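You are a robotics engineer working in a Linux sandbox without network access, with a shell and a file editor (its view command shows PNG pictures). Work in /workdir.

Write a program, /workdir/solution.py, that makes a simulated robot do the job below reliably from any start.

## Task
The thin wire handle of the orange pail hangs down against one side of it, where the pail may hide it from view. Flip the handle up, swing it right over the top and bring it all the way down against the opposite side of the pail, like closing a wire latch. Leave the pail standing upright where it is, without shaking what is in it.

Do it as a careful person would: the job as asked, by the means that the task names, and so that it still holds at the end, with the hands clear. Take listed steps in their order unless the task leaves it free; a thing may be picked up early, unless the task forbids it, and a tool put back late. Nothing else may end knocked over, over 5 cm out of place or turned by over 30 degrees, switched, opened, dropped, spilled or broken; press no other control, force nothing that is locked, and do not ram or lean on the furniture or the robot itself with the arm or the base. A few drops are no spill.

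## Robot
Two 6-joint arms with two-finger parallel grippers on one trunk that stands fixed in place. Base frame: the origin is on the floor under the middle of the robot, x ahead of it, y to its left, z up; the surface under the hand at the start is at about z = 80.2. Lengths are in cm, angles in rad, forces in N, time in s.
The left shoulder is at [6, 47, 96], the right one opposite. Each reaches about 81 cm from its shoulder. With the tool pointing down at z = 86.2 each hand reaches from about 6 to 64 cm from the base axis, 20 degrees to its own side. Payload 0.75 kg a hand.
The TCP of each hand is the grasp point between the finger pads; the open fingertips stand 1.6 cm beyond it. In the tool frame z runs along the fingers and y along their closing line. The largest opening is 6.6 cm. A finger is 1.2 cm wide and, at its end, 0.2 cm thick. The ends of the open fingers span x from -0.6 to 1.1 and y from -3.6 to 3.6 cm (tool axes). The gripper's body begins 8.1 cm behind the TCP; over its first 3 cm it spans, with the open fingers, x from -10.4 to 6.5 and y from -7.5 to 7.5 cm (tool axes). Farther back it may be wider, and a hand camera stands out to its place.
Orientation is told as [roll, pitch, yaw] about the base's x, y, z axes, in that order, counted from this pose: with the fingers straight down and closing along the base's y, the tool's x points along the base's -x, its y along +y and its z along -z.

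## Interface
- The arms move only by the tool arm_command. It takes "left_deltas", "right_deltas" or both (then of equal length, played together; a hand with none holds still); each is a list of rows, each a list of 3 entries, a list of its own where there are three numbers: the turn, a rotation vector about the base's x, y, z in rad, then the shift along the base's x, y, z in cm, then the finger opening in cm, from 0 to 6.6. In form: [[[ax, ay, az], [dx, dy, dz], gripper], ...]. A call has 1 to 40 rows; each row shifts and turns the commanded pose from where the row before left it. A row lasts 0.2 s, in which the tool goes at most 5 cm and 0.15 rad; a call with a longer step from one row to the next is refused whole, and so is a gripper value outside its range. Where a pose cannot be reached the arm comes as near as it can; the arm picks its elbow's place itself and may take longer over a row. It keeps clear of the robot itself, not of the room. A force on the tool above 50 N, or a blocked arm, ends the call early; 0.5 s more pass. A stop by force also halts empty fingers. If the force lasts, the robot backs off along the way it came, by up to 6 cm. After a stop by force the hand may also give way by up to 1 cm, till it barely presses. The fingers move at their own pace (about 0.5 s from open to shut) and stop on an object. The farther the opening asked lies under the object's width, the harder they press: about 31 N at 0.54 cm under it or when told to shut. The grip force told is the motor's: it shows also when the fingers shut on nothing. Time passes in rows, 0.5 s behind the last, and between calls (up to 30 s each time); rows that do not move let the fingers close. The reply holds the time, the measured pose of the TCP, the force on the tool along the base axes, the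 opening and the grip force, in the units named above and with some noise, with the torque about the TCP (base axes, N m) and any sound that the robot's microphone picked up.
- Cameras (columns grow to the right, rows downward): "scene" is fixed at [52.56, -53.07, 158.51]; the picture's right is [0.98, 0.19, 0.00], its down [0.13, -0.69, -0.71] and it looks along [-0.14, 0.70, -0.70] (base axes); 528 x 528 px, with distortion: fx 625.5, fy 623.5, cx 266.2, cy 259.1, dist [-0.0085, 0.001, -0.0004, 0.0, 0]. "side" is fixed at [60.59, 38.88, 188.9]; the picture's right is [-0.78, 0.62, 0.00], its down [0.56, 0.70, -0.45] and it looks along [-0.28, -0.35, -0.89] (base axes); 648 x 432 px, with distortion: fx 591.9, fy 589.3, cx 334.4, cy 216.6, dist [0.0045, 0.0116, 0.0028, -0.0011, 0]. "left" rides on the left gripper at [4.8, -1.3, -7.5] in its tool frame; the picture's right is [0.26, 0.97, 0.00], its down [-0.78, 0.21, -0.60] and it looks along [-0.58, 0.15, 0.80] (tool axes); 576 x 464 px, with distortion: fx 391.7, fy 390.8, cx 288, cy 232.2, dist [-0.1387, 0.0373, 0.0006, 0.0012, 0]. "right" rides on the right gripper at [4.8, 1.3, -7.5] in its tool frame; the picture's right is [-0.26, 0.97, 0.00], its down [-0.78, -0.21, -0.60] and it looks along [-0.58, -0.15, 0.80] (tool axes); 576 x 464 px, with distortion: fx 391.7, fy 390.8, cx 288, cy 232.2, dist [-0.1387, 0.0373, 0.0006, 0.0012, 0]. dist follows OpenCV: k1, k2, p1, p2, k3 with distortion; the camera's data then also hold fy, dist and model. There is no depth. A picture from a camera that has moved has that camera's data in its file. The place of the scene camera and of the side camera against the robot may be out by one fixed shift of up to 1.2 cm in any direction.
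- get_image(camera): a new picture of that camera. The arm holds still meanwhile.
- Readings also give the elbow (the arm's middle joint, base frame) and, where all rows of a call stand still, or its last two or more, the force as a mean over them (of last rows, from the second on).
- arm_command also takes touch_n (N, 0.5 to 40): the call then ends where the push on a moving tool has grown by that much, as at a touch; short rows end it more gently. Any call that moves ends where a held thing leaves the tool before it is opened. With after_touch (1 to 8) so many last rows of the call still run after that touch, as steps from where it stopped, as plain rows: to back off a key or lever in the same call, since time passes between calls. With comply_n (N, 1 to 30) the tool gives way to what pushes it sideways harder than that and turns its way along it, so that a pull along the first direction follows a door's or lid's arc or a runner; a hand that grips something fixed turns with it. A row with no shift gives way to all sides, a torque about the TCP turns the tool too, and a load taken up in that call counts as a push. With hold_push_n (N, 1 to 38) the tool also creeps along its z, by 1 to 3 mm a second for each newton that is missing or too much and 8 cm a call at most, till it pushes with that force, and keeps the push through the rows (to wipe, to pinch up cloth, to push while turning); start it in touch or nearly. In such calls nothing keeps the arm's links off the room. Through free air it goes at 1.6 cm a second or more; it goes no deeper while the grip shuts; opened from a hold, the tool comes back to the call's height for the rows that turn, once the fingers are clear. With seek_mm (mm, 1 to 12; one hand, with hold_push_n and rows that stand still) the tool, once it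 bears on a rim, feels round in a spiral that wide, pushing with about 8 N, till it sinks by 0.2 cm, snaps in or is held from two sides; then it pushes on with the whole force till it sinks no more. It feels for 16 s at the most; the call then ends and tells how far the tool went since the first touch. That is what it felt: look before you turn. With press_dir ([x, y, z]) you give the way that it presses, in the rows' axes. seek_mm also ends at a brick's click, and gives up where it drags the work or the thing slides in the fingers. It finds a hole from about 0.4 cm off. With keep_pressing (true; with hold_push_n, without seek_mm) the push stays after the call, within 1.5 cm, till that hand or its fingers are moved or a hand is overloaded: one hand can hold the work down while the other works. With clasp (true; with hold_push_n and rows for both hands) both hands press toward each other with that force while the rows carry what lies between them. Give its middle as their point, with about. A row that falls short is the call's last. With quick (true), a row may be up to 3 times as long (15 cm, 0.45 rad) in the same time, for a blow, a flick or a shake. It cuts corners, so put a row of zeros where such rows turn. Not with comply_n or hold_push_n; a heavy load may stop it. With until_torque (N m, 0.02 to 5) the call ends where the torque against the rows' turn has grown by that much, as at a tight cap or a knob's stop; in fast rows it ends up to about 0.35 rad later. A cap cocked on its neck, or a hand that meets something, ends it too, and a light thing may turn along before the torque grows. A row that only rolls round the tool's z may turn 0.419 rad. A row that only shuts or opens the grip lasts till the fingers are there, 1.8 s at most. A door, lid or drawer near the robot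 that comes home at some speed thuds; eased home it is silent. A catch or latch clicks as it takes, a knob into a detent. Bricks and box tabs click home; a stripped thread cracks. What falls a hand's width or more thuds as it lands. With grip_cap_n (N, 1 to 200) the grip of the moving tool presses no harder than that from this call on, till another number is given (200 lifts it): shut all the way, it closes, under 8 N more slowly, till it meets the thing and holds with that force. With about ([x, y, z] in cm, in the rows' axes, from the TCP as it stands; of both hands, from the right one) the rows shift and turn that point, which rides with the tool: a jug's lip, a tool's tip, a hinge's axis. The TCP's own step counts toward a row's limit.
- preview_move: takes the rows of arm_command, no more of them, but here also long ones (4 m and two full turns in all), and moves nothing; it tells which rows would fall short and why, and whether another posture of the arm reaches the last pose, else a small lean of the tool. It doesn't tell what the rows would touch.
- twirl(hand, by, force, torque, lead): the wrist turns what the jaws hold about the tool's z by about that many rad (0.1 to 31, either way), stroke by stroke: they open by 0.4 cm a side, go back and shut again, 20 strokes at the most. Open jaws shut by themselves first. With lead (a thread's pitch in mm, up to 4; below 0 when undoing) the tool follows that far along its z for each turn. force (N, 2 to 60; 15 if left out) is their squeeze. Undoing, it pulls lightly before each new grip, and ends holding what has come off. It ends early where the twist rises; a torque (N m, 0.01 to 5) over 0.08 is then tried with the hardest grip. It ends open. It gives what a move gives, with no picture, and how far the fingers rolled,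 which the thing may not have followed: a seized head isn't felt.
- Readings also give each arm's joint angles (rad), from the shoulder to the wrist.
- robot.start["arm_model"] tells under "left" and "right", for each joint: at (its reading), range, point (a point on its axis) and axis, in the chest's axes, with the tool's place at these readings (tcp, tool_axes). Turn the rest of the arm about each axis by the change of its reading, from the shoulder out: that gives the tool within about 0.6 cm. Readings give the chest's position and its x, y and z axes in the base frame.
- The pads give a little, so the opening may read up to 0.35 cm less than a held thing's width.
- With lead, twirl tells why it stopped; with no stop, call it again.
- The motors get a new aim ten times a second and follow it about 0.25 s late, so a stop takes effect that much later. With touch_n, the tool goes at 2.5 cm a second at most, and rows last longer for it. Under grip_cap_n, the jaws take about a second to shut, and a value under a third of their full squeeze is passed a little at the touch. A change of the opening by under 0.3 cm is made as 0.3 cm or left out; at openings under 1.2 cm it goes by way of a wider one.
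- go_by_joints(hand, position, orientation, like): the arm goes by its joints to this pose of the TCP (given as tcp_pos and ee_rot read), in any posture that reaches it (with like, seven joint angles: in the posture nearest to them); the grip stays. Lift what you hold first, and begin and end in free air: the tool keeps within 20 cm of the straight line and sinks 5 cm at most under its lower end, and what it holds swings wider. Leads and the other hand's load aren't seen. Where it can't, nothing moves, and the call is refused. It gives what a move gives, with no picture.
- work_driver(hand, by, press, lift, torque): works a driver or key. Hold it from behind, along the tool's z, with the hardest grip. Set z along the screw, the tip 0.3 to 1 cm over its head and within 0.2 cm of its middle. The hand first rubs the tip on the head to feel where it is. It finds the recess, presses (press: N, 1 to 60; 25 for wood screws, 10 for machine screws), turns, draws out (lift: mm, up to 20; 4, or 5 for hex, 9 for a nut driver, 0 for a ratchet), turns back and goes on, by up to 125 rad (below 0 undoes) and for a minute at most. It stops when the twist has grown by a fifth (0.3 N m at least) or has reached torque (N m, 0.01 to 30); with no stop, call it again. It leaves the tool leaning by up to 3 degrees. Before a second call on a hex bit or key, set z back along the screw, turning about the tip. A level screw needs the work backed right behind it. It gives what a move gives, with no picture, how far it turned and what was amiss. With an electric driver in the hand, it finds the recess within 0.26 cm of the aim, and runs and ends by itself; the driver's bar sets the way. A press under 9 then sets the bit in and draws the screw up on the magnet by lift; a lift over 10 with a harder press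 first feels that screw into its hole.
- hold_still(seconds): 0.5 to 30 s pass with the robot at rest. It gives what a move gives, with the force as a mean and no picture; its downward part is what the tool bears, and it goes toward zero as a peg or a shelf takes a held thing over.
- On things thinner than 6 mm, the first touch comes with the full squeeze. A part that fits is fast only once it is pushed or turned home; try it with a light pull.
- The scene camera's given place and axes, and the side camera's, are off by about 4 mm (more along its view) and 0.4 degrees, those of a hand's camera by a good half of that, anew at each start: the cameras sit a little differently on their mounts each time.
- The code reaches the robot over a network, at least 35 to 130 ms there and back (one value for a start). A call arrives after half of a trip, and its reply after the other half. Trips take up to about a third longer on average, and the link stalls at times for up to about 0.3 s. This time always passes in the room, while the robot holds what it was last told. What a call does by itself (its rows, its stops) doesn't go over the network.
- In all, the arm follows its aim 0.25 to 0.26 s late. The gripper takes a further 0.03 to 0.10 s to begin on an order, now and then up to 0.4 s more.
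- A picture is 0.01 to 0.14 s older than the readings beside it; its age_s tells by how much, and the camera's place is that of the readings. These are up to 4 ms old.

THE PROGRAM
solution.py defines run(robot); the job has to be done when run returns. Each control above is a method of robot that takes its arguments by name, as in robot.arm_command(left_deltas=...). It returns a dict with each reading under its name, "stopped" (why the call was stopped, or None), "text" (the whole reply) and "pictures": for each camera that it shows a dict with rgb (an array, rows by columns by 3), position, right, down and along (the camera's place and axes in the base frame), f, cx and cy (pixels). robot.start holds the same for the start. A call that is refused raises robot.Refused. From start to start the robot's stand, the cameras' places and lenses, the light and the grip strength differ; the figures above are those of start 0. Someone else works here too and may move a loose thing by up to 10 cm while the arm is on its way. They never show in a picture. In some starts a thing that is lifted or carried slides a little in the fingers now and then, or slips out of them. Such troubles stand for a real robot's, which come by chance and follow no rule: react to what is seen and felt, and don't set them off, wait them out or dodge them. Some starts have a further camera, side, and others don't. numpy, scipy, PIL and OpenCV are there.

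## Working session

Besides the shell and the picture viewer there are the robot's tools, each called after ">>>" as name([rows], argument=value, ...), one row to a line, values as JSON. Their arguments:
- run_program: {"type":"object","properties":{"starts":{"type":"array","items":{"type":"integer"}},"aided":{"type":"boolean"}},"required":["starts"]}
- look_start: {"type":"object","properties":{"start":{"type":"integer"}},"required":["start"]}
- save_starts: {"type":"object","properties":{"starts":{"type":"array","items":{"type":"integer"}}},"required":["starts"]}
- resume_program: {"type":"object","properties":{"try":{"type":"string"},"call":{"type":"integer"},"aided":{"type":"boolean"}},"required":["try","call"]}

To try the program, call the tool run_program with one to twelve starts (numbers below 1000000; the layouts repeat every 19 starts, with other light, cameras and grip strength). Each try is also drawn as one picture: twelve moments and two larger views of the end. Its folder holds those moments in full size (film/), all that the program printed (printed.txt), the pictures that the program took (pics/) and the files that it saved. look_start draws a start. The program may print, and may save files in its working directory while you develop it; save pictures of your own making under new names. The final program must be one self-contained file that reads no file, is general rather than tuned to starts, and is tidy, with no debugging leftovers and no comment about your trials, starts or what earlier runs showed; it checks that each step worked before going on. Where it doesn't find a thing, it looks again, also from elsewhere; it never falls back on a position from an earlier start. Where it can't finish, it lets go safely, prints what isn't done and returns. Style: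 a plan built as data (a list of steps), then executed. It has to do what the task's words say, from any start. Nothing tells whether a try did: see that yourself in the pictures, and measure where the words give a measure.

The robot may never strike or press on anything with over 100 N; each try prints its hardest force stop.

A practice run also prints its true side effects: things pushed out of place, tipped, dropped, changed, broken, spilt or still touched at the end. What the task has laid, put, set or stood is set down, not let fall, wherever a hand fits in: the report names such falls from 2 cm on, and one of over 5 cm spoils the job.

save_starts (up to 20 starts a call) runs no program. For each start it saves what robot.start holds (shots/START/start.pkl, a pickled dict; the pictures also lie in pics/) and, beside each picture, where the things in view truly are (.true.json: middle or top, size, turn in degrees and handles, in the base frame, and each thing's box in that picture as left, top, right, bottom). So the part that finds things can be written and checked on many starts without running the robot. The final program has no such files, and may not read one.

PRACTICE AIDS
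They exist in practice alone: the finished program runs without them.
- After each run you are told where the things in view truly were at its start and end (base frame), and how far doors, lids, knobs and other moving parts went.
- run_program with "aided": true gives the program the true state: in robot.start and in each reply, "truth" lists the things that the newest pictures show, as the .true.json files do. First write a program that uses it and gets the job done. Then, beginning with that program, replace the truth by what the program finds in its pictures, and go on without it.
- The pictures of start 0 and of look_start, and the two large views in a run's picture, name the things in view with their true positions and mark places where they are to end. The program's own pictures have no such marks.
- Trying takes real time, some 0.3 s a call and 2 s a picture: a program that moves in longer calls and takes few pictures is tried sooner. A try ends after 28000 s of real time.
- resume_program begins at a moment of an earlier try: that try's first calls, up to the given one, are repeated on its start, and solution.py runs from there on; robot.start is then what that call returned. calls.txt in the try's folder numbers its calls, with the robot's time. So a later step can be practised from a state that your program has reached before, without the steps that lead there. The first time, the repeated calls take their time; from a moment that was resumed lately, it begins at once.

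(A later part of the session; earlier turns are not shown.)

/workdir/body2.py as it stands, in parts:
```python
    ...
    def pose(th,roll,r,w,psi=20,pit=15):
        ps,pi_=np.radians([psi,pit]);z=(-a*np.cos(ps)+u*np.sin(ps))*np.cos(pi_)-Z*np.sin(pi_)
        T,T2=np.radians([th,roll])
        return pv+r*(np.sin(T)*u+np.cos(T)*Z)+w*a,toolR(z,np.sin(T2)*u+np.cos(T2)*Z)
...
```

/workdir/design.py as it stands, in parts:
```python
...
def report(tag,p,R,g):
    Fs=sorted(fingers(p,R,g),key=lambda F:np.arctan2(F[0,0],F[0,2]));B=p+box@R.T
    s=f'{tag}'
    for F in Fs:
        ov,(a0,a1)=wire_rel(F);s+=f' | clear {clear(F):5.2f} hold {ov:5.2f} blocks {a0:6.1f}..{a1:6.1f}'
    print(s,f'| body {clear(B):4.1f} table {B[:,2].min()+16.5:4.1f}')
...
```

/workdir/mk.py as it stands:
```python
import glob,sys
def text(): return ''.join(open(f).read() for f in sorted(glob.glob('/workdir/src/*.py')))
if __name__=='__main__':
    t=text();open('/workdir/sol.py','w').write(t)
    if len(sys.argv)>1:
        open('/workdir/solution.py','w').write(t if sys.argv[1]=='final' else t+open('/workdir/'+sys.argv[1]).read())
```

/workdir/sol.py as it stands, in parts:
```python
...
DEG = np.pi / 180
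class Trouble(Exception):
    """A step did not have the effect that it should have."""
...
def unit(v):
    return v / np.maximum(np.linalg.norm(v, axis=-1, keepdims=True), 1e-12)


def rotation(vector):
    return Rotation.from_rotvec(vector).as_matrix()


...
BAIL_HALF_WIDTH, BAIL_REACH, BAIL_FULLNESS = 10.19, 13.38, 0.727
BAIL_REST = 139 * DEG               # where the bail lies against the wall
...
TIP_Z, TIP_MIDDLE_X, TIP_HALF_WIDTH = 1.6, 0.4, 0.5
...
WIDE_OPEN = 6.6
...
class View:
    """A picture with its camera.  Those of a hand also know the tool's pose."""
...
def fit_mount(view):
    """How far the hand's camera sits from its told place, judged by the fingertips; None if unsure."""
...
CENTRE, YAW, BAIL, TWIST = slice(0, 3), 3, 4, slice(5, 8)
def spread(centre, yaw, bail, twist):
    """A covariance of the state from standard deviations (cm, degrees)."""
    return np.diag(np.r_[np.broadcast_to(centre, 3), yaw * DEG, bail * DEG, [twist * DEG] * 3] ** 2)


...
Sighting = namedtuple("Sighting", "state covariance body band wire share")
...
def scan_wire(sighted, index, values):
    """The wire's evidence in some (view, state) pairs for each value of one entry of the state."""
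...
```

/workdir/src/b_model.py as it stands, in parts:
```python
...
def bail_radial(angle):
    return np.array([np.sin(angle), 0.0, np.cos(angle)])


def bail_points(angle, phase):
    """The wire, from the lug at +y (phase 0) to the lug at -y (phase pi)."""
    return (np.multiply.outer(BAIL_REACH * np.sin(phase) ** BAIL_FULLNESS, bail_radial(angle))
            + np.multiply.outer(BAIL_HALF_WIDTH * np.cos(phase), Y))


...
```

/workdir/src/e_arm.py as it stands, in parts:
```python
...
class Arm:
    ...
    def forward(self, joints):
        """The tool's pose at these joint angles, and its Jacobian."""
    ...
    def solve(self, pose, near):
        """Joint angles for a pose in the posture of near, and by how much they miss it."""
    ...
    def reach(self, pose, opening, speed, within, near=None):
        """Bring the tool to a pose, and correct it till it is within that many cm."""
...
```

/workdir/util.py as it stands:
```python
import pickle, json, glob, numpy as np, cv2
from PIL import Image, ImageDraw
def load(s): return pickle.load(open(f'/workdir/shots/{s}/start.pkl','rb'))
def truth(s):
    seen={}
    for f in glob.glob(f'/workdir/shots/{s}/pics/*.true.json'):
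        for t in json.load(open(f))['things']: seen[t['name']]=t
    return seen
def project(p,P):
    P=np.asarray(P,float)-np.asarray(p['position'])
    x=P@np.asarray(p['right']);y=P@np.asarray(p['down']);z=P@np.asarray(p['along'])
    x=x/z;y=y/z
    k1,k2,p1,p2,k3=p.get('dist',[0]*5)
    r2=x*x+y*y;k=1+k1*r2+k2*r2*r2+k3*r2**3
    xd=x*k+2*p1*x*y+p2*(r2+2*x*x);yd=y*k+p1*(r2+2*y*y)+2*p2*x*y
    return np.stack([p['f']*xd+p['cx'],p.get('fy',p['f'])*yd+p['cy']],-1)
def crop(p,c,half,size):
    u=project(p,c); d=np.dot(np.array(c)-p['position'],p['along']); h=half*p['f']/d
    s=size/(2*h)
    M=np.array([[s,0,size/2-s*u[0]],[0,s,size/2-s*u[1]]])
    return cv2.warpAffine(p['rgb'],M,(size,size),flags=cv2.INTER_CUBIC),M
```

```bash
cd /workdir && cat > src/f_fork.py <<'E'
# ---------------------------------------------------------------- the fork
# How the hand holds the wire at each angle of the bail.  The fingers point along the
# hinge, leaning toward +x and pitching down, and roll so that the tool's x points away
# from the hinge.  They cross the wire at radius from the hinge, reach past it by depth,
# and have it nearer to the finger that bears it by offset.

STANCES = np.array([
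    # angle radius depth  roll  lean pitch opening offset  (degrees, cm)
    [-139,    7.3,  0.8, -125,   -5,   14,    2.6,  -0.9],
    [-130,    8.3,  1.1, -120,   -5,   12,    2.5,  -0.8],
    [-115,    9.3,  1.6, -108,   -5,   10,    2.3,  -0.7],
    [-90,    10.0,  1.8,  -86,    0,   10,    2.2,  -0.7],
    [-45,    10.3,  2.3,  -42,    4,   13,    1.8,  -0.5],
    [-10,    10.3,  2.5,  -10,    8,   15,    1.5,  -0.3],
    [10,     10.3,  2.5,    8,   10,   15,    1.5,   0.3],
    [35,      9.8,  2.3,   30,   13,   12,    1.9,  0.45],
    [65,      8.8,  1.8,   58,   15,    8,    2.2,  0.55],
    [90,      8.4,  1.5,   88,   15,    6,    2.2,   0.6],
    [115,     8.2,  1.5,  108,   15,    8,    2.3,   0.6],
    [130,     7.8,  1.1,  116,   15,   11,    2.5,   0.6],
    [139,     7.3,  0.8,  118,   15,   14,    2.6,  0.55],
]) * [DEG, 1, 1, DEG, DEG, DEG, 1, 1]

Stance = namedtuple("Stance", "angle radius depth roll lean pitch opening offset")

# The arm, the side of the pail that it works on (+1 is +y), and how much more
# than the table says it leans on the far side to get its wrist within reach.
Grip = namedtuple("Grip", "arm side stretch")


def stance_at(angle):
    return Stance(*(np.interp(angle, STANCES[:, 0], column) for column in STANCES.T))


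def fork_pose(grip, state, angle, back=0.0):
    """The tool's pose for the bail at this angle, drawn back along the fingers by back."""
    stance = stance_at(angle)
    lean = stance.lean + grip.stretch * np.clip(0.5 + angle / np.pi, 0, 1)
    level = X * np.sin(lean) - grip.side * Y * np.cos(lean)
    fingers = level * np.cos(stance.pitch) - Z * np.sin(stance.pitch)
    closing = unit(np.cross(fingers, bail_radial(stance.roll)))
    axes = np.column_stack([np.cross(closing, fingers), closing, fingers])
    phase = np.arcsin((stance.radius / BAIL_REACH) ** (1 / BAIL_FULLNESS))
    wire = bail_points(angle, phase) * [1, grip.side, 1]
    tcp = wire - axes @ [TIP_MIDDLE_X, -grip.side * -stance.offset, TIP_Z - stance.depth + back]
    yaw = rotation(state[YAW] * Z)
    return state[CENTRE] + yaw @ tcp, rotation(state[TWIST]) @ yaw @ axes

E
python3 mk.py && cat > path_eval.py <<'E'
from design import *
st=np.zeros(8)
for extra in(0,15,-15):
  print('extra',extra)
  for th in [139,135,130,122,115,103,90,78,65,50,35]+([0,-45,-60,-75,-90,-103,-115,-122,-130,-135,-139] if extra==0 else []):
    report(f'{th:4d}',*fork_pose(Grip(None,-1,extra*DEG),st,th*DEG),stance_at(th*DEG).opening)
print('left');
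for th in(139,90,-139):report(f'{th:4d}',*fork_pose(Grip(None,1,0),st,th*DEG),stance_at(th*DEG).opening)
E
python3 path_eval.py
```

```text
extra 0
 139 | clear  0.92 hold  1.09 blocks  124.5.. 137.3 | clear  0.77 hold  0.36 blocks  148.4.. 156.8 | body  5.2 table  4.8
 135 | clear  1.03 hold  1.16 blocks  120.2.. 133.3 | clear  0.78 hold  0.51 blocks  144.0.. 153.8 | body  4.9 table  4.7
 130 | clear  1.19 hold  1.24 blocks  115.8.. 128.2 | clear  0.84 hold  0.70 blocks  139.2.. 149.7 | body  4.6 table  4.7
 122 | clear  1.43 hold  1.36 blocks  106.8.. 120.0 | clear  1.12 hold  0.91 blocks  131.2.. 142.2 | body  4.3 table  5.1
 115 | clear  1.63 hold  1.45 blocks   99.6.. 112.9 | clear  1.37 hold  1.09 blocks  124.2.. 135.7 | body  4.1 table  5.6
 103 | clear  1.38 hold  1.46 blocks   87.5.. 100.7 | clear  1.92 hold  1.08 blocks  112.4.. 123.4 | body  4.1 table  7.3
  90 | clear  1.41 hold  1.46 blocks   74.4..  88.2 | clear  1.91 hold  1.08 blocks   99.6.. 109.9 | body  4.2 table  9.1
  78 | clear  1.06 hold  1.60 blocks   60.4..  76.2 | clear  1.94 hold  1.01 blocks   87.3..  96.7 | body  4.2 table 10.7
  65 | clear  1.18 hold  1.76 blocks   46.3..  63.2 | clear  1.79 hold  0.98 blocks   74.2..  82.7 | body  4.4 table 13.0
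  50 | clear  3.03 hold  1.95 blocks   31.2..  48.7 | clear  1.94 hold  1.18 blocks   58.4..  66.8 | body  4.6 table 14.4
  35 | clear  4.84 hold  2.16 blocks   17.1..  34.1 | clear  3.66 hold  1.47 blocks   42.3..  50.7 | body  5.0 table 15.7
   0 | clear  6.64 hold  2.47 blocks  -15.2..  -2.4 | clear  6.66 hold  2.25 blocks    2.8..  12.5 | body  6.7 table 18.2
 -45 | clear  2.72 hold  1.92 blocks  -60.8.. -51.5 | clear  4.16 hold  2.23 blocks  -44.1.. -32.5 | body  6.4 table 16.2
 -60 | clear  1.30 hold  1.64 blocks  -76.0.. -67.5 | clear  2.13 hold  2.06 blocks  -59.2.. -47.0 | body  6.1 table 14.9
 -75 | clear  1.95 hold  1.38 blocks  -91.5.. -83.3 | clear  1.07 hold  1.89 blocks  -74.3.. -61.6 | body  5.6 table 12.0
 -90 | clear  2.30 hold  1.16 blocks -107.0.. -99.1 | clear  1.61 hold  1.72 blocks  -89.2.. -76.9 | body  5.1 table  9.6
-103 | clear  2.19 hold  1.03 blocks -120.5..-112.3 | clear  1.74 hold  1.63 blocks -101.9.. -89.3 | body  4.7 table  7.3
-115 | clear  1.53 hold  0.96 blocks -133.2..-124.4 | clear  1.71 hold  1.55 blocks -113.5..-100.8 | body  4.4 table  5.4
-122 | clear  1.16 hold  0.78 blocks -140.3..-132.1 | clear  1.43 hold  1.43 blocks -120.6..-108.8 | body  4.8 table  4.8
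-130 | clear  0.83 hold  0.57 blocks -149.1..-141.1 | clear  1.13 hold  1.25 blocks -128.7..-117.2 | body  5.2 table  4.4
-135 | clear  0.76 hold  0.39 blocks -154.6..-147.1 | clear  0.96 hold  1.14 blocks -134.2..-123.0 | body  5.7 table  4.5
-139 | clear  0.76 hold  0.25 blocks -159.4..-152.4 | clear  0.87 hold  1.03 blocks -138.5..-127.2 | body  5.9 table  4.7
extra 15
 139 | clear  1.10 hold  0.96 blocks  124.7.. 139.6 | clear  0.63 hold  0.52 blocks  147.6.. 160.5 | body  3.3 table  4.8
 135 | clear  1.24 hold  1.00 blocks  120.7.. 135.2 | clear  0.70 hold  0.64 blocks  143.4.. 157.6 | body  3.0 table  4.7
 130 | clear  1.45 hold  1.04 blocks  114.8.. 130.0 | clear  0.83 hold  0.78 blocks  138.3.. 153.5 | body  2.6 table  4.7
 122 | clear  1.74 hold  1.12 blocks  105.4.. 121.5 | clear  1.22 hold  0.89 blocks  130.3.. 146.9 | body  2.2 table  5.1
 115 | clear  1.89 hold  1.17 blocks   97.9.. 113.9 | clear  1.57 hold  0.98 blocks  123.3.. 140.4 | body  1.9 table  5.6
 103 | clear  1.66 hold  1.19 blocks   83.6.. 100.8 | clear  2.21 hold  0.88 blocks  111.9.. 126.3 | body  1.9 table  7.3
  90 | clear  1.68 hold  1.22 blocks   68.1..  88.5 | clear  2.21 hold  0.80 blocks   99.5.. 111.2 | body  2.0 table  9.0
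  78 | clear  1.19 hold  1.37 blocks   52.3..  76.7 | clear  2.37 hold  0.62 blocks   87.8..  96.2 | body  2.2 table 10.7
  65 | clear  1.33 hold  1.55 blocks   36.7..  63.8 | clear  2.26 hold  0.53 blocks   75.2..  82.0 | body  2.6 table 12.9
  50 | clear  2.97 hold  1.75 blocks   24.0..  49.5 | clear  2.27 hold  0.74 blocks   58.8..  66.1 | body  3.3 table 14.1
  35 | clear  4.82 hold  1.99 blocks   12.2..  35.0 | clear  3.77 hold  1.08 blocks   41.9..  50.3 | body  4.1 table 15.6
extra -15
 139 | clear  0.81 hold  1.16 blocks  123.8.. 136.2 | clear  0.96 hold  0.16 blocks  149.7.. 156.3 | body  6.5 table  4.9
 135 | clear  0.89 hold  1.25 blocks  120.4.. 132.4 | clear  0.93 hold  0.33 blocks  145.0.. 152.6 | body  6.4 table  4.7
 130 | clear  1.01 hold  1.35 blocks  115.6.. 127.5 | clear  0.94 hold  0.56 blocks  140.2.. 148.3 | body  6.3 table  4.7
 122 | clear  1.21 hold  1.50 blocks  107.6.. 119.4 | clear  1.10 hold  0.84 blocks  132.0.. 140.7 | body  6.2 table  5.1
 115 | clear  1.36 hold  1.63 blocks  100.5.. 112.6 | clear  1.26 hold  1.09 blocks  124.7.. 134.1 | body  6.2 table  5.6
 103 | clear  1.14 hold  1.62 blocks   89.4.. 100.8 | clear  1.73 hold  1.16 blocks  112.6.. 122.2 | body  6.4 table  7.2
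  90 | clear  1.16 hold  1.60 blocks   76.6..  88.1 | clear  1.68 hold  1.25 blocks   99.7.. 108.9 | body  6.6 table  9.2
  78 | clear  0.82 hold  1.74 blocks   64.4..  76.0 | clear  1.59 hold  1.30 blocks   87.2..  96.7 | body  6.4 table 10.7
  65 | clear  1.11 hold  1.89 blocks   50.6..  62.7 | clear  1.38 hold  1.35 blocks   73.6..  83.1 | body  6.2 table 12.9
  50 | clear  3.06 hold  2.08 blocks   35.5..  48.1 | clear  1.70 hold  1.57 blocks   57.7..  67.2 | body  6.1 table 14.6
  35 | clear  4.86 hold  2.27 blocks   20.6..  33.5 | clear  3.58 hold  1.83 blocks   41.9..  51.4 | body  6.2 table 15.8
left
 139 | clear  0.92 hold  1.09 blocks  124.5.. 137.3 | clear  0.77 hold  0.36 blocks  148.4.. 156.8 | body  5.2 table  4.8
  90 | clear  1.41 hold  1.46 blocks   74.4..  88.2 | clear  1.91 hold  1.08 blocks   99.6.. 109.9 | body  4.2 table  9.1
-139 | clear  0.76 hold  0.25 blocks -159.4..-152.4 | clear  0.87 hold  1.03 blocks -138.5..-127.2 | body  5.9 table  4.7
```

```bash
cd /workdir && sed -i 's/-grip.side \* -stance.offset/-grip.side * stance.offset/' src/f_fork.py && python3 mk.py && python3 path_eval.py | head -36
```

```text
extra 0
 139 | clear  1.03 hold  1.27 blocks  112.3.. 126.9 | clear  0.81 hold  0.71 blocks  141.2.. 152.8 | body  4.9 table  5.8
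 135 | clear  1.18 hold  1.31 blocks  109.0.. 122.7 | clear  0.87 hold  0.84 blocks  137.1.. 148.7 | body  4.7 table  5.7
 130 | clear  1.39 hold  1.35 blocks  104.2.. 117.6 | clear  0.99 hold  1.00 blocks  132.0.. 144.0 | body  4.5 table  5.7
 122 | clear  1.60 hold  1.44 blocks   96.6.. 110.6 | clear  1.26 hold  1.17 blocks  123.9.. 136.2 | body  4.3 table  6.2
 115 | clear  1.47 hold  1.50 blocks   90.0.. 104.5 | clear  1.49 hold  1.32 blocks  116.9.. 129.5 | body  4.2 table  6.8
 103 | clear  1.36 hold  1.51 blocks   78.2..  93.2 | clear  1.89 hold  1.32 blocks  105.0.. 116.8 | body  4.2 table  8.5
  90 | clear  1.22 hold  1.52 blocks   65.6..  80.8 | clear  1.52 hold  1.32 blocks   92.1.. 103.0 | body  4.3 table 10.3
  78 | clear  0.82 hold  1.77 blocks   51.3..  69.1 | clear  1.55 hold  1.35 blocks   80.3..  90.3 | body  4.3 table 11.8
  65 | clear  1.94 hold  2.02 blocks   37.7..  56.4 | clear  1.18 hold  1.40 blocks   67.3..  77.1 | body  4.3 table 13.9
  50 | clear  3.72 hold  2.21 blocks   24.0..  42.8 | clear  2.23 hold  1.58 blocks   51.6..  61.5 | body  4.6 table 15.0
  35 | clear  5.27 hold  2.38 blocks   11.1..  29.2 | clear  3.94 hold  1.82 blocks   36.1..  46.0 | body  5.1 table 16.2
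   0 | clear  6.64 hold  2.47 blocks  -15.2..  -2.4 | clear  6.66 hold  2.25 blocks    2.8..  12.5 | body  6.7 table 18.2
 -45 | clear  3.22 hold  2.12 blocks  -55.7.. -46.1 | clear  4.82 hold  2.28 blocks  -38.9.. -26.7 | body  6.4 table 16.8
 -60 | clear  1.52 hold  1.91 blocks  -70.3.. -60.9 | clear  3.10 hold  2.16 blocks  -53.3.. -40.4 | body  6.0 table 15.8
 -75 | clear  1.40 hold  1.72 blocks  -85.0.. -75.9 | clear  1.23 hold  2.02 blocks  -67.6.. -54.1 | body  5.6 table 13.2
 -90 | clear  1.74 hold  1.54 blocks  -99.8.. -90.9 | clear  1.35 hold  1.86 blocks  -81.7.. -67.9 | body  5.1 table 11.0
-103 | clear  2.10 hold  1.43 blocks -113.6..-104.4 | clear  1.46 hold  1.80 blocks  -94.1.. -79.6 | body  4.7 table  8.7
-115 | clear  1.63 hold  1.35 blocks -126.0..-116.5 | clear  1.75 hold  1.71 blocks -105.3.. -91.2 | body  4.5 table  6.7
-122 | clear  1.31 hold  1.21 blocks -132.8..-123.4 | clear  1.63 hold  1.62 blocks -111.1.. -97.2 | body  4.9 table  6.1
-130 | clear  1.00 hold  1.04 blocks -140.7..-131.3 | clear  1.39 hold  1.47 blocks -117.5..-103.8 | body  5.3 table  5.8
-135 | clear  0.86 hold  0.92 blocks -145.9..-136.0 | clear  1.20 hold  1.41 blocks -120.7..-106.6 | body  5.6 table  6.0
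-139 | clear  0.81 hold  0.81 blocks -149.9..-139.6 | clear  1.08 hold  1.34 blocks -123.3..-108.7 | body  5.9 table  6.2
extra 15
 139 | clear  1.33 hold  1.01 blocks  113.2.. 128.6 | clear  0.81 hold  0.75 blocks  140.5.. 156.8 | body  3.1 table  5.8
 135 | clear  1.51 hold  1.02 blocks  108.9.. 123.9 | clear  0.92 hold  0.85 blocks  136.3.. 152.5 | body  2.8 table  5.7
 130 | clear  1.75 hold  1.03 blocks  104.6.. 118.5 | clear  1.11 hold  0.95 blocks  131.2.. 148.7 | body  2.5 table  5.7
 122 | clear  1.84 hold  1.09 blocks   95.3.. 110.4 | clear  1.47 hold  1.05 blocks  123.2.. 140.8 | body  2.1 table  6.2
 115 | clear  1.76 hold  1.13 blocks   88.4.. 104.3 | clear  1.76 hold  1.13 blocks  116.3.. 134.0 | body  1.8 table  6.8
 103 | clear  1.71 hold  1.21 blocks   74.7..  93.2 | clear  2.16 hold  1.08 blocks  104.8.. 120.0 | body  1.7 table  8.5
  90 | clear  1.43 hold  1.30 blocks   58.9..  81.3 | clear  1.85 hold  1.06 blocks   92.1.. 105.1 | body  1.8 table 10.2
  78 | clear  1.04 hold  1.62 blocks   41.7..  69.5 | clear  1.93 hold  1.04 blocks   79.8..  90.9 | body  2.2 table 11.7
  65 | clear  1.87 hold  1.92 blocks   25.9..  56.7 | clear  1.58 hold  1.05 blocks   66.8..  77.0 | body  2.7 table 13.7
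  50 | clear  3.64 hold  2.11 blocks   15.2..  43.3 | clear  2.36 hold  1.24 blocks   50.8..  61.1 | body  3.3 table 14.7
  35 | clear  5.22 hold  2.31 blocks    5.7..  29.9 | clear  3.99 hold  1.52 blocks   35.1..  45.5 | body  4.1 table 16.0
extra -15
```

```bash
cd /workdir && python3 - <<'E'
import pickle,numpy as np,cv2
from PIL import Image
from sol import *
from kin import R_of
st,log=pickle.load(open('/workdir/runs/003_start1/log.pkl','rb'))
print([ (n,k.get('camera')) for n,k,r in log if n=='get_image'])
E
ls runs/003_start1/film runs/003_start1/pics | head -60
```

```text
[('get_image', 'right'), ('get_image', 'scene'), ('get_image', 'right'), ('get_image', 'right'), ('get_image', 'right'), ('get_image', 'right'), ('get_image', 'right'), ('get_image', 'right'), ('get_image', 'right'), ('get_image', 'right'), ('get_image', 'right'), ('get_image', 'right'), ('get_image', 'right')]
runs/003_start1/film:
00_0s.png
01_7s.png
02_19s.png
03_37s.png
04_48s.png
05_59s.png
06_69s.png
07_80s.png
08_93s.png
09_110s.png
10_123s.png
11_130s.png

runs/003_start1/pics:
000_left.json
000_left.png
000_right.json
000_right.png
000_scene.json
000_scene.png
000_side.json
000_side.png
002_right.json
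002_right.png
003_scene.json
003_scene.png
005_right.json
005_right.png
007_right.json
007_right.png
010_right.json
010_right.png
012_right.json
012_right.png
014_right.json
014_right.png
017_right.json
017_right.png
019_right.json
019_right.png
021_right.json
021_right.png
024_right.json
024_right.png
026_right.json
026_right.png
028_right.json
028_right.png
```

```bash
cd /workdir && python3 - <<'E'
import pickle,numpy as np
for run in('002_start0','003_start1','003_start13','003_start15'):
    st,log=pickle.load(open(f'/workdir/runs/{run}/log.pkl','rb'))
    for e in log:
        if e[0]=='go_by_joints':h=e[1]['hand'];print(run,h,e[2][h+'_joint angles'])
E
cat > src/g_job.py <<'E'
# ---------------------------------------------------------------- the job

SIDEWAYS_POSTURE = np.array([0.3, 0.7, 0.0, 1.2, 1.2, 1.2, 1.2])    # joints that point the fingers along +y
MIRRORED_JOINTS = np.array([-1, 1, 1, 1, -1, 1, -1])
LEAST_ELBOW_BEND = 0.55
LOOKOUTS = [("right", [28, -35, 124]), ("left", [28, 35, 124]), ("right", [32, -8, 124])]
OVERVIEW_ANGLE, OVERVIEW_BACK = 20 * DEG, 18.0
FREE_SPEED, NEAR_SPEED, CARRY_SPEED = 12.0, 2.0, 3.0                # cm a second
COARSE, FINE = (2.5, 1.5, 1.0, 0.6, 0.4, 0.25, 0.2), (1.0, 0.6, 0.4, 0.25, 0.2)


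def steps_between(start, end, longest):
    return np.linspace(start, end, int(np.ceil(abs(end - start) / longest)) + 1)[1:]


class Job:
    """What is known of the pail and the working hand, and the steps that act on them."""

    def __init__(self, robot):
        self.robot = robot
        self.arms = {name: Arm(robot, name) for name in ("left", "right")}
        self.mount_shifts = {name: [] for name in self.arms}
        self.state = self.covariance = self.grip = self.seen_from = None
        self.angle = self.back = None       # the fork's place, once the hand is at the pail
        self.origin = 0                     # the side on which the bail hung at first: +1 is +x

    # -------- looking

    def view(self, camera):
        picture = self.robot.get_image(camera=camera)["pictures"][camera]
        if camera not in self.arms:
            return View(picture)
        arm, shifts = self.arms[camera], self.mount_shifts[camera]
        if arm.opening > WIDE_OPEN - 0.3:
            shift = fit_mount(View(picture, arm.tool, arm.opening))
            shifts += [] if shift is None else [shift]
        return View(picture, arm.tool, arm.opening, np.median(shifts or [np.zeros(3)], axis=0))

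    def look(self, bail_spread=2.0):
        """Refine the state with a picture from the working hand; gives the Sighting."""
        view = self.view(self.grip.arm.name)
        travel = np.linalg.norm(view.tool[0] - self.seen_from)
        covariance = self.covariance + spread(0.15 + 0.015 * travel, 0.1, bail_spread, 0.4)
        sighting = fit_pail(view, self.state, self.state, covariance, FINE, True)
        if sighting.share < 0.3 or sighting.body < 25:
            raise Trouble("the pail is not where it was")
        self.state, self.covariance, self.seen_from = sighting.state, sighting.covariance, view.tool[0]
        return sighting

    # -------- moving

    def place(self, angle, back, opening, speed, within):
        self.angle, self.back = angle, back
        self.grip.arm.reach(fork_pose(self.grip, self.state, angle, back), opening, speed, within)

    def posture(self, grip):
        """The joint angles at the overview, or None if the arm cannot do the whole swing in this way."""
        seed = SIDEWAYS_POSTURE * (MIRRORED_JOINTS if grip.side > 0 else 1)
        first, _ = grip.arm.solve(fork_pose(grip, self.state, OVERVIEW_ANGLE, OVERVIEW_BACK), seed)
        for end in (BAIL_REST, -BAIL_REST):
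            joints = first
            for angle in steps_between(OVERVIEW_ANGLE, end, 25 * DEG):
                joints, miss = grip.arm.solve(fork_pose(grip, self.state, angle), joints)
                if miss > 0.05 or joints[3] < LEAST_ELBOW_BEND:
                    return None
        return first

    # -------- steps

    def survey(self):
        cameras = list(self.robot.start["pictures"])
        for lookout in [None] + LOOKOUTS:
            if lookout:
                name, tcp = lookout
                self.arms[name].reach((np.array(tcp, float), FINGERS_DOWN), WIDE_OPEN, FREE_SPEED, 4)
            views = [self.view(camera) for camera in cameras]
            sighted = [(view, found.state) for view, found in zip(views, map(find_pail, views)) if found]
            if sighted:
                break
        else:
            raise Trouble("the pail is not to be seen")
        yaws = np.arange(-180, 180, 3) * DEG
        evidence = scan_wire(sighted, YAW, yaws)
        yaw = yaws[evidence.argmax()] if evidence.max() > 10 else 0.0
        self.origin = 1 if abs(yaw) < np.pi / 2 else -1
        centre = np.median([state[CENTRE] for _, state in sighted], axis=0)
        self.state = np.r_[centre, np.arctan(np.tan(yaw)), self.origin * BAIL_REST, 0, 0, 0]

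    def choose_grip(self):
        sides = (("left", 1), ("right", -1)) if self.state[1] > 0 else (("right", -1), ("left", 1))
        for stretch in np.arange(0, 26, 5) * DEG:
            for name, side in sides:
                grip = Grip(self.arms[name], side, stretch)
                posture = self.posture(grip)
                if posture is not None:
                    self.grip = grip
                    return posture
        raise Trouble("neither hand reaches all round the pail")

    def overview(self):
        posture = self.choose_grip()
        self.angle, self.back = OVERVIEW_ANGLE, OVERVIEW_BACK
        self.grip.arm.reach(fork_pose(self.grip, self.state, self.angle, self.back), WIDE_OPEN, FREE_SPEED, 4, posture)
        view = self.view(self.grip.arm.name)
        covariance = spread(1.5, 4, 1, 3)
        starts = [self.state + np.r_[np.zeros(5), twist] for twist in 4 * DEG * np.vstack([0 * X, np.eye(3), -np.eye(3)])]
        best = max((fit_pail(view, start, self.state, covariance, COARSE, False) for start in starts),
                   key=lambda sighting: sighting.body)
        if best.share < 0.4 or best.body < 50:
            raise Trouble("the pail is not where it was")
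        yaws = self.state[YAW] + np.arange(-20, 21, 2) * DEG
        best.state[YAW] = yaws[scan_wire([(view, best.state)], YAW, yaws).argmax()]
        best = fit_pail(view, best.state, self.state, covariance, FINE[1:], True)
        self.state, self.covariance, self.seen_from = best.state, best.covariance, view.tool[0]

    def hover(self, angle, back, look=True):
        for between in steps_between(self.angle, self.origin * angle * DEG, 45 * DEG)[:-1]:
            self.place(between, max(back, self.back), WIDE_OPEN, FREE_SPEED, 4)
        self.place(self.origin * angle * DEG, back, WIDE_OPEN, FREE_SPEED if back > 6 else 2 * NEAR_SPEED, 0.1 * back)
        if look:
            self.look()

    def insert(self):
        opening = stance_at(self.angle).opening
        for back in (2.0, 1.0, 0.0):
            self.place(self.angle, back, opening, NEAR_SPEED, 0.2)
            self.look()

    def carry(self, angle):
        for between in steps_between(self.angle, self.origin * angle * DEG, 10 * DEG):
            self.place(between, 0, stance_at(between).opening, CARRY_SPEED, 0.35)
        self.state[BAIL] = self.angle
        self.look(5.0)

    def withdraw(self):
        for back in (1.5, 4.0):
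            self.place(self.angle, back, stance_at(self.angle).opening, NEAR_SPEED, 0.4)
        self.place(self.angle, 10, WIDE_OPEN, FREE_SPEED, 2)
        self.look(5.0)


# Angles are in degrees from upright, counted toward the side on which the bail hangs at first.
PLAN = [
    ("find the pail", Job.survey, {}),
    ("look at the pail from beside it", Job.overview, {}),
    ("move down to the wire", Job.hover, dict(angle=139, back=14)),
    ("come nearer", Job.hover, dict(angle=139, back=8)),
    ("rehearse the lift", Job.hover, dict(angle=100, back=5)),
    ("stop before the wire", Job.hover, dict(angle=139, back=4)),
    ("take the wire between the fingers", Job.insert, {}),
    *[("swing the bail", Job.carry, dict(angle=angle)) for angle in (120, 90, 50, 0, -50, -90, -120, -139)],
    ("draw the fingers out", Job.withdraw, {}),
]


def run(robot):
    job = Job(robot)
    for name, step, arguments in PLAN:
        step(job, **arguments)
E
cat > dbg.py <<'E'


# ---- debug wrapper
import pickle as _pickle, traceback as _tb
np.set_printoptions(precision=2,suppress=True,linewidth=170)
class Rec:
    def __init__(s,robot): s._r=robot;s.log=[];s.start=robot.start;s.Refused=robot.Refused;s.truth=None;s._t(robot.start);s.time=0
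    def _t(s,r):
        for t in r.get('truth') or []:
            if t['name']=='wire bail': s.truth=t
    def __getattr__(s,n):
        def f(**k):
            r=getattr(s._r,n)(**k);s.log.append((n,k,r));s._t(r);s.time=r.get('time',s.time);return r
        return f
    def note(s,*a): s.log.append(('note',a,None))
_run=run;_fit=fit_pail;_rec=None
def fit_pail(view,start,prior,covariance,reaches,with_wire):
    s=_fit(view,start,prior,covariance,reaches,with_wire)
    if with_wire and _rec is not None:
        t=_rec.truth;_rec.note('fit',start.copy(),prior.copy(),covariance.copy(),s.state.copy(),view.tool,view.opening,view.position)
        print(f'   look#{len([1 for e in _rec.log if e[0]!="note"])} t={_rec.time:.0f} body {s.body} wire {s.wire} share {s.share:.2f} centre',s.state[:3],'d',s.state[:3]-prior[:3],'yaw,bail,twist',s.state[3:]/DEG,
              *(['| true',np.array(t['pivot']),round(np.degrees(np.arctan2(t['axis'][0],-t['axis'][1])),1),-t['now']] if t else []))
    return s
_reach=Arm.reach;_move=Arm.move
def _m(self,goal,opening,speed):
    start=self.joints.copy();_move(self,goal,opening,speed);_rec.note('move',self.name,start,goal.copy(),self.joints.copy(),self.lags.copy(),self.heading.copy(),self.command)
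    self._offs.append(np.linalg.norm(self.tool[0]-self.forward(goal)[0][0]))
def _r(self,pose,*a,**k):
    self._offs=[]
    try:_reach(self,pose,*a,**k)
    finally:print('      reach',np.array(self._offs),'err',self.tool[0]-pose[0],'q',self.joints/DEG)
Arm.move=_m;Arm.reach=_r
def _wrap(name,f):
    def g(job,**k):
        print('==',name,k);r=f(job,**k)
        if f.__name__ in('survey','overview'):print('   state',job.state[:3],job.state[3:]/DEG,job.grip and (job.grip.arm.name,job.grip.stretch/DEG),job.mount_shifts)
        return r
    return g
PLAN[:]=[(n,_wrap(n,f),a) for n,f,a in PLAN]
def run(robot):
    global _rec
    _rec=Rec(robot)
    try:_run(_rec)
    except Exception:print(_tb.format_exc())
    finally:_pickle.dump((_rec.start,_rec.log),open('log.pkl','wb'))
E
python3 mk.py dbg.py && cat > t8.py <<'E'
from util import *
from sol import *
np.set_printoptions(precision=2,suppress=True,linewidth=170)
class R_: pass
for s in range(19):
    r=R_();r.start=load(s);t=truth(s)['wire bail'];j=Job(r)
    j.state=np.r_[t['pivot'],np.arctan2(t['axis'][0],-t['axis'][1]),BAIL_REST,0,0,0];j.origin=1
    q=j.choose_grip();a=j.grip.arm
    P=np.array([a.forward(a.joints+u*(q-a.joints))[0][0] for u in np.linspace(0,1,30)])
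    Q=[];qq=q
    for th in list(range(20,140,10))+[139]+list(range(130,-140,-10))+[-139]:
        qq,m=a.solve(fork_pose(j.grip,j.state,th*DEG),qq);Q.append(qq)
    print(s,t['pivot'],a.name,round(j.grip.stretch/DEG),'minz',P[:,2].min().round(),'lo',np.min(Q,0)/DEG,'hi',np.max(Q,0)/DEG)
E
python3 t8.py
```

```text
003_start1 right [-0.199, 0.276, 0.0, 1.307, 1.019, 1.339, 1.695]
003_start13 right [0.201, 0.073, 0.0, 1.592, 1.0, 1.065, 1.789]
003_start15 left [0.037, 0.244, 0.0, 1.396, 1.016, 1.164, 1.735]
0 [56.7, -8.7, 96.7] right 0 minz 110.0 lo [ 11.45  20.22   0.    70.28  81.79  56.51 -70.82] hi [ 17.86  46.69   0.   105.62  99.54  72.56 171.55]
1 [59.4, -18.5, 96.9] right 0 minz 110.0 lo [  0.09  19.77   0.    68.74  79.95  63.82 -70.67] hi [  4.83  47.46   0.   105.81  94.37  79.98 173.33]
2 [54.7, 9.4, 97.2] right 20 minz 111.0 lo [ 29.62  34.67   0.    41.96  69.23  26.46 -53.03] hi [ 35.87  55.76   0.    78.17 115.77  66.38 171.82]
3 [53.0, 7.2, 95.6] right 5 minz 109.0 lo [ 29.29  30.01   0.    56.08  78.95  40.14 -64.57] hi [ 36.57  53.71   0.    90.95 108.3   61.82 172.05]Traceback (most recent call last):
  File "/workdir/t8.py", line 8, in <module>
    q=j.choose_grip();a=j.grip.arm
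  File "/workdir/sol.py", line 639, in choose_grip
    raise Trouble("neither hand reaches all round the pail")
sol.Trouble: neither hand reaches all round the pail
```

```bash
cd /workdir && python3 - <<'E'
import re
s=open('src/g_job.py').read()
s=s.replace("MIRRORED_JOINTS = np.array([-1, 1, 1, 1, -1, 1, -1])\n","")
s=s.replace("        seed = SIDEWAYS_POSTURE * (MIRRORED_JOINTS if grip.side > 0 else 1)\n","").replace("OVERVIEW_BACK), seed)","OVERVIEW_BACK), SIDEWAYS_POSTURE)")
s=s.replace("# joints that point the fingers along +y","# either arm, fingers toward the middle")
open('src/g_job.py','w').write(s)
s=open('src/f_fork.py').read()
a=s.index("    [65, ");b=s.index("]) * [DEG")
s=s[:a]+"""    [65,      9.1,  1.9,   58,   15,    8,    2.2,  0.55],
    [90,      8.7,  1.6,   86,   15,    6,    2.2,   0.6],
    [115,     8.3,  1.5,  103,   15,    8,    2.4,   0.6],
    [130,     7.8,  1.1,  109,   15,   11,    2.6,   0.6],
    [139,     7.3,  0.8,  111,   15,   14,    2.7,  0.65],
"""+s[b:]
open('src/f_fork.py','w').write(s)
E
python3 mk.py dbg.py; python3 t8.py; python3 path_eval.py | head -12
```

```text
0 [56.7, -8.7, 96.7] right 0 minz 110.0 lo [ 11.6   20.22   0.    69.26  81.79  56.46 -70.82] hi [ 17.86  46.98   0.   105.62  99.52  72.56 164.21]
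1 [59.4, -18.5, 96.9] right 0 minz 110.0 lo [  0.09  19.77   0.    67.35  79.95  63.79 -70.67] hi [  4.83  47.73   0.   105.81  94.29  79.98 165.98]
2 [54.7, 9.4, 97.2] left 0 minz 111.0 lo [ 11.29  16.3    0.    76.73  82.92  56.86 -73.2 ] hi [ 17.79  42.72   0.   110.74 101.09  72.77 161.18]
3 [53.0, 7.2, 95.6] left 0 minz 109.0 lo [ 13.68  19.15   0.    73.72  83.26  58.91 -74.07] hi [ 19.48  46.24   0.   109.16  99.81  74.64 160.94]
4 [57.1, 14.5, 96.5] left 0 minz 110.0 lo [  5.2   17.3    0.    75.28  82.49  60.1  -73.72] hi [ 10.77  44.4    0.   110.44  98.82  75.84 161.44]
5 [52.1, 8.9, 95.8] left 0 minz 109.0 lo [ 11.6   17.85   0.    75.34  82.59  61.81 -74.82] hi [ 16.89  45.32   0.   110.86  97.98  77.45 160.69]
6 [58.2, 11.3, 96.2] left 0 minz 110.0 lo [  7.31  27.49   0.    46.37  77.31  66.61 -64.95] hi [ 11.31  58.58   0.    94.61  89.32  83.58 173.91]
7 [55.4, -7.4, 95.9] right 0 minz 109.0 lo [ 13.1   21.     0.    69.16  82.37  57.23 -71.77] hi [ 19.14  48.03   0.   105.77  99.47  73.23 163.34]
8 [50.8, -0.9, 96.6] right 0 minz 110.0 lo [ 21.11  19.43   0.    72.98  83.46  52.39 -72.25] hi [ 28.68  45.26   0.   107.06 103.58  68.81 161.46]
9 [56.9, -13.0, 97.3] right 0 minz 111.0 lo [  6.53  18.55   0.    69.97  80.61  61.06 -70.83] hi [ 11.73  45.94   0.   107.07  96.35  77.19 165.1 ]
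10 [54.3, 8.1, 96.3] left 0 minz 110.0 lo [ 12.76  17.62   0.    76.46  83.95  55.97 -74.22] hi [ 19.48  44.07   0.   110.39 102.16  72.06 159.96]
11 [58.1, -16.9, 97.4] right 0 minz 111.0 lo [  2.    17.85   0.    70.95  80.39  62.78 -71.28] hi [  6.99  45.39   0.   107.94  95.46  78.86 164.86]
12 [55.5, -8.8, 96.5] right 0 minz 110.0 lo [ 11.62  19.56   0.    70.71  82.    58.03 -71.73] hi [ 17.49  46.55   0.   106.93  99.02  74.01 163.44]
13 [49.1, -1.1, 97.2] right 0 minz 111.0 lo [ 21.66  15.95   0.    79.23  84.77  51.14 -74.26] hi [ 29.91  41.32   0.   111.36 106.06  67.93 158.59]
14 [57.8, -14.3, 95.6] right 0 minz 109.0 lo [  5.06  20.47   0.    69.76  81.78  61.41 -72.71] hi [ 10.2   48.14   0.   107.01  96.93  77.34 163.19]
15 [57.0, 7.7, 95.8] left 0 minz 109.0 lo [ 12.49  22.74   0.    65.32  81.68  56.6  -70.31] hi [ 18.52  49.93   0.   103.15  98.77  72.81 165.09]
16 [58.4, -15.8, 96.3] right 0 minz 110.0 lo [  3.24  19.95   0.    68.89  80.93  62.27 -71.76] hi [  8.24  47.74   0.   106.64  95.83  78.31 164.48]
17 [56.6, 7.3, 95.9] left 0 minz 109.0 lo [ 13.03  22.26   0.    66.63  82.    56.19 -70.7 ] hi [ 19.23  49.24   0.   103.84  99.42  72.34 164.45]
18 [57.4, -15.7, 96.6] right 0 minz 110.0 lo [  3.6   17.7    0.    73.63  81.67  61.65 -73.1 ] hi [  8.84  45.08   0.   109.58  97.21  77.5  162.54]
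extra 0
 139 | clear  0.85 hold  1.45 blocks  110.2.. 127.2 | clear  0.88 hold  0.65 blocks  140.1.. 151.6 | body  5.1 table  5.9
 135 | clear  0.99 hold  1.49 blocks  107.3.. 123.3 | clear  0.95 hold  0.77 blocks  136.3.. 147.9 | body  4.9 table  5.8
 130 | clear  1.19 hold  1.52 blocks  102.9.. 118.4 | clear  1.06 hold  0.91 blocks  131.6.. 143.6 | body  4.6 table  5.8
 122 | clear  1.45 hold  1.58 blocks   95.3.. 110.4 | clear  1.33 hold  1.10 blocks  123.7.. 135.9 | body  4.2 table  6.3
 115 | clear  1.36 hold  1.62 blocks   89.4.. 103.8 | clear  1.57 hold  1.25 blocks  116.7.. 129.2 | body  4.0 table  6.8
 103 | clear  1.32 hold  1.61 blocks   77.4..  92.9 | clear  1.98 hold  1.29 blocks  104.8.. 116.3 | body  3.9 table  8.6
  90 | clear  1.26 hold  1.60 blocks   65.2..  80.9 | clear  1.62 hold  1.34 blocks   92.0.. 102.7 | body  3.9 table 10.2
  78 | clear  0.88 hold  1.82 blocks   51.7..  69.3 | clear  1.64 hold  1.37 blocks   80.1..  90.4 | body  3.9 table 11.8
  65 | clear  2.06 hold  2.03 blocks   37.3..  56.8 | clear  1.26 hold  1.42 blocks   67.2..  77.1 | body  4.0 table 14.0
  50 | clear  3.81 hold  2.21 blocks   23.8..  43.0 | clear  2.31 hold  1.59 blocks   51.7..  61.4 | body  4.4 table 15.1
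  35 | clear  5.27 hold  2.38 blocks   11.1..  29.2 | clear  3.94 hold  1.82 blocks   36.1..  46.0 | body  5.1 table 16.2
```

```bash
cd /workdir && python3 - <<'E'
s=open('src/g_job.py').read()
s=s.replace("LEAST_ELBOW_BEND = 0.55","LEAST_ELBOW_BEND, ROLL_RESERVE = 0.55, 7 * DEG")
s=s.replace("if miss > 0.05 or joints[3] < LEAST_ELBOW_BEND:","if miss > 0.05 or joints[3] < LEAST_ELBOW_BEND or joints[-1] > grip.arm.limits[1, -1] - ROLL_RESERVE:")
open('src/g_job.py','w').write(s)
E
python3 mk.py dbg.py; python3 t8.py | sed -n 7p
```

```text
6 [58.2, 11.3, 96.2] left 10 minz 110.0 lo [  7.31  26.24   0.    60.5   77.46  56.54 -64.95] hi [ 11.79  51.03   0.    94.8   97.89  83.58 165.91]
```

>>> run_program(starts=[0], aided=true)

```text
start 0: the program ran to its end; ended at 37 s after 32 calls; force stops 0; side effects: pail bail is still touched; picture: runs/004_start0/film.png
truly, at the start (base frame, cm): wire bail middle [62.0, -9.1, 90.6], turned to -139.0 degrees (shut 139.0, open 0.0); vice jaw middle [31.7, 75.7, 87.2], slid to 0.0 (shut 0.0, open 8.0); vice screw bar middle [24.2, 76.4, 84.8], turned to 0.0 degrees (shut 0.0, open 200.0)
truly, at the end (base frame, cm): wire bail middle [64.8, -9.4, 96.6], turned to -91.1 degrees (shut 139.0, open 0.0); paint pail middle [56.7, -8.7, 89.8], turned -95.0 degrees; brass drift middle [55.1, -5.4, 81.3], turned 21.0 degrees; oily rag middle [80.9, -48.6, 80.9], its own corners [[75.7, -43.0, 80.3], [71.9, -52.6, 80.3], [84.3, -54.7, 80.3], [88.1, -44.2, 80.5]], 93% lying open; vice jaw middle [31.7, 75.7, 87.2], slid to 0.0 (shut 0.0, open 8.0); vice screw bar middle [24.2, 76.4, 84.8], turned to 0.0 degrees (shut 0.0, open 200.0)
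truly, parts that move: wire bail turns from 139 (shut) to 0 (open) degrees: -139 at the start, -139 to -91.1 on the way, -91.1 at the end; vice jaw slides from 0 (shut) to 80 (open) mm: 0 at the start, 0 to 0 on the way, 0 at the end; vice screw bar turns from 0 (shut) to 200 (open) degrees: 0 at the start, 0 to 0 on the way, 0 at the end
 96.38  57.39 162.95]
   look#18 t=23 body 63 wire 24 share 0.72 centre [56.9  -9.29 96.53] d [ 0.   -0.01 -0.03] yaw,bail,twist [ -5.87 138.98  -0.64   1.13  -1.56] | true [56.7 -8.7 96.7] -4.6 139.0
== take the wire between the fingers {}
      reach [0.19] err [-0.   -0.08 -0.17] q [  9.69  38.23   0.    89.63  97.63  55.45 162.9 ]
   look#20 t=25 body 41 wire 24 share 0.59 centre [56.86 -9.24 96.52] d [-0.05  0.05 -0.  ] yaw,bail,twist [ -5.83 138.86  -0.77   1.06  -1.67] | true [56.7 -8.7 96.7] -4.6 139.0
      reach [0.06] err [-0.04  0.03 -0.03] q [ 10.88  39.07   0.    88.19  97.96  54.49 163.36]
   look#22 t=27 body 32 wire 25 share 0.52 centre [56.83 -9.16 96.53] d [-0.03  0.08  0.  ] yaw,bail,twist [ -5.78 139.05  -0.74   1.08  -1.76] | true [56.7 -8.7 96.7] -4.6 139.0
      reach [0.13] err [-0.04  0.03 -0.12] q [ 11.92  40.35   0.    86.48  98.31  53.79 163.85]
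   look#24 t=28 body 29 wire 24 share 0.51 centre [56.86 -9.18 96.55] d [ 0.03 -0.02  0.02] yaw,bail,twist [ -5.81 139.14  -0.75   1.11  -1.69] | true [56.7 -8.7 96.7] -4.6 139.0
== swing the bail {'angle': 120}
      reach [0.11] err [ 0.01 -0.1   0.03] q [ 11.57  42.85   0.    82.5   99.97  55.5  161.94]
      reach [0.08] err [-0.01 -0.07 -0.03] q [ 11.61  44.26   0.    79.39 100.99  56.06 160.  ]
   look#27 t=31 body 33 wire 18 share 0.52 centre [56.89 -9.19 96.58] d [ 0.03 -0.02  0.03] yaw,bail,twist [ -5.86 121.59  -0.68   1.11  -1.71] | true [56.7 -8.7 96.7] -4.6 121.3
== swing the bail {'angle': 90}
      reach [0.22] err [ 0.15  0.14 -0.04] q [ 11.74  45.3    0.    76.04 101.52  56.31 156.42]
      reach [0.4  0.12] err [-0.05 -0.01 -0.11] q [ 11.52  44.66   0.    74.6   99.94  56.5  152.13]
      reach [0.12] err [ 0.1  -0.06  0.03] q [ 11.52  44.05   0.    73.48 100.57  56.57 146.09]
   look#32 t=37 body 20 wire 7 share 0.91 centre [56.89 -9.18 96.58] d [ 0.    0.01 -0.  ] yaw,bail,twist [-5.84 91.66 -0.68  0.83 -1.68] | true [56.7 -8.7 96.7] -4.6 91.3
Traceback (most recent call last):
  File "solution.py", line 741, in run
    try:_run(_rec)
        ~~~~^^^^^^
  File "solution.py", line 698, in run
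    step(job, **arguments)
    ~~~~^^^^^^^^^^^^^^^^^^
  File "solution.py", line 733, in g
    print('==',name,k);r=f(job,**k)
                         ~^^^^^^^^^
  File "solution.py", line 672, in carry
    self.look(5.0)
    ~~~~~~~~~^^^^^
  File "solution.py", line 586, in look
    raise Trouble("the pail is not where it was")
<run_path>.Trouble: the pail is not where it was
```

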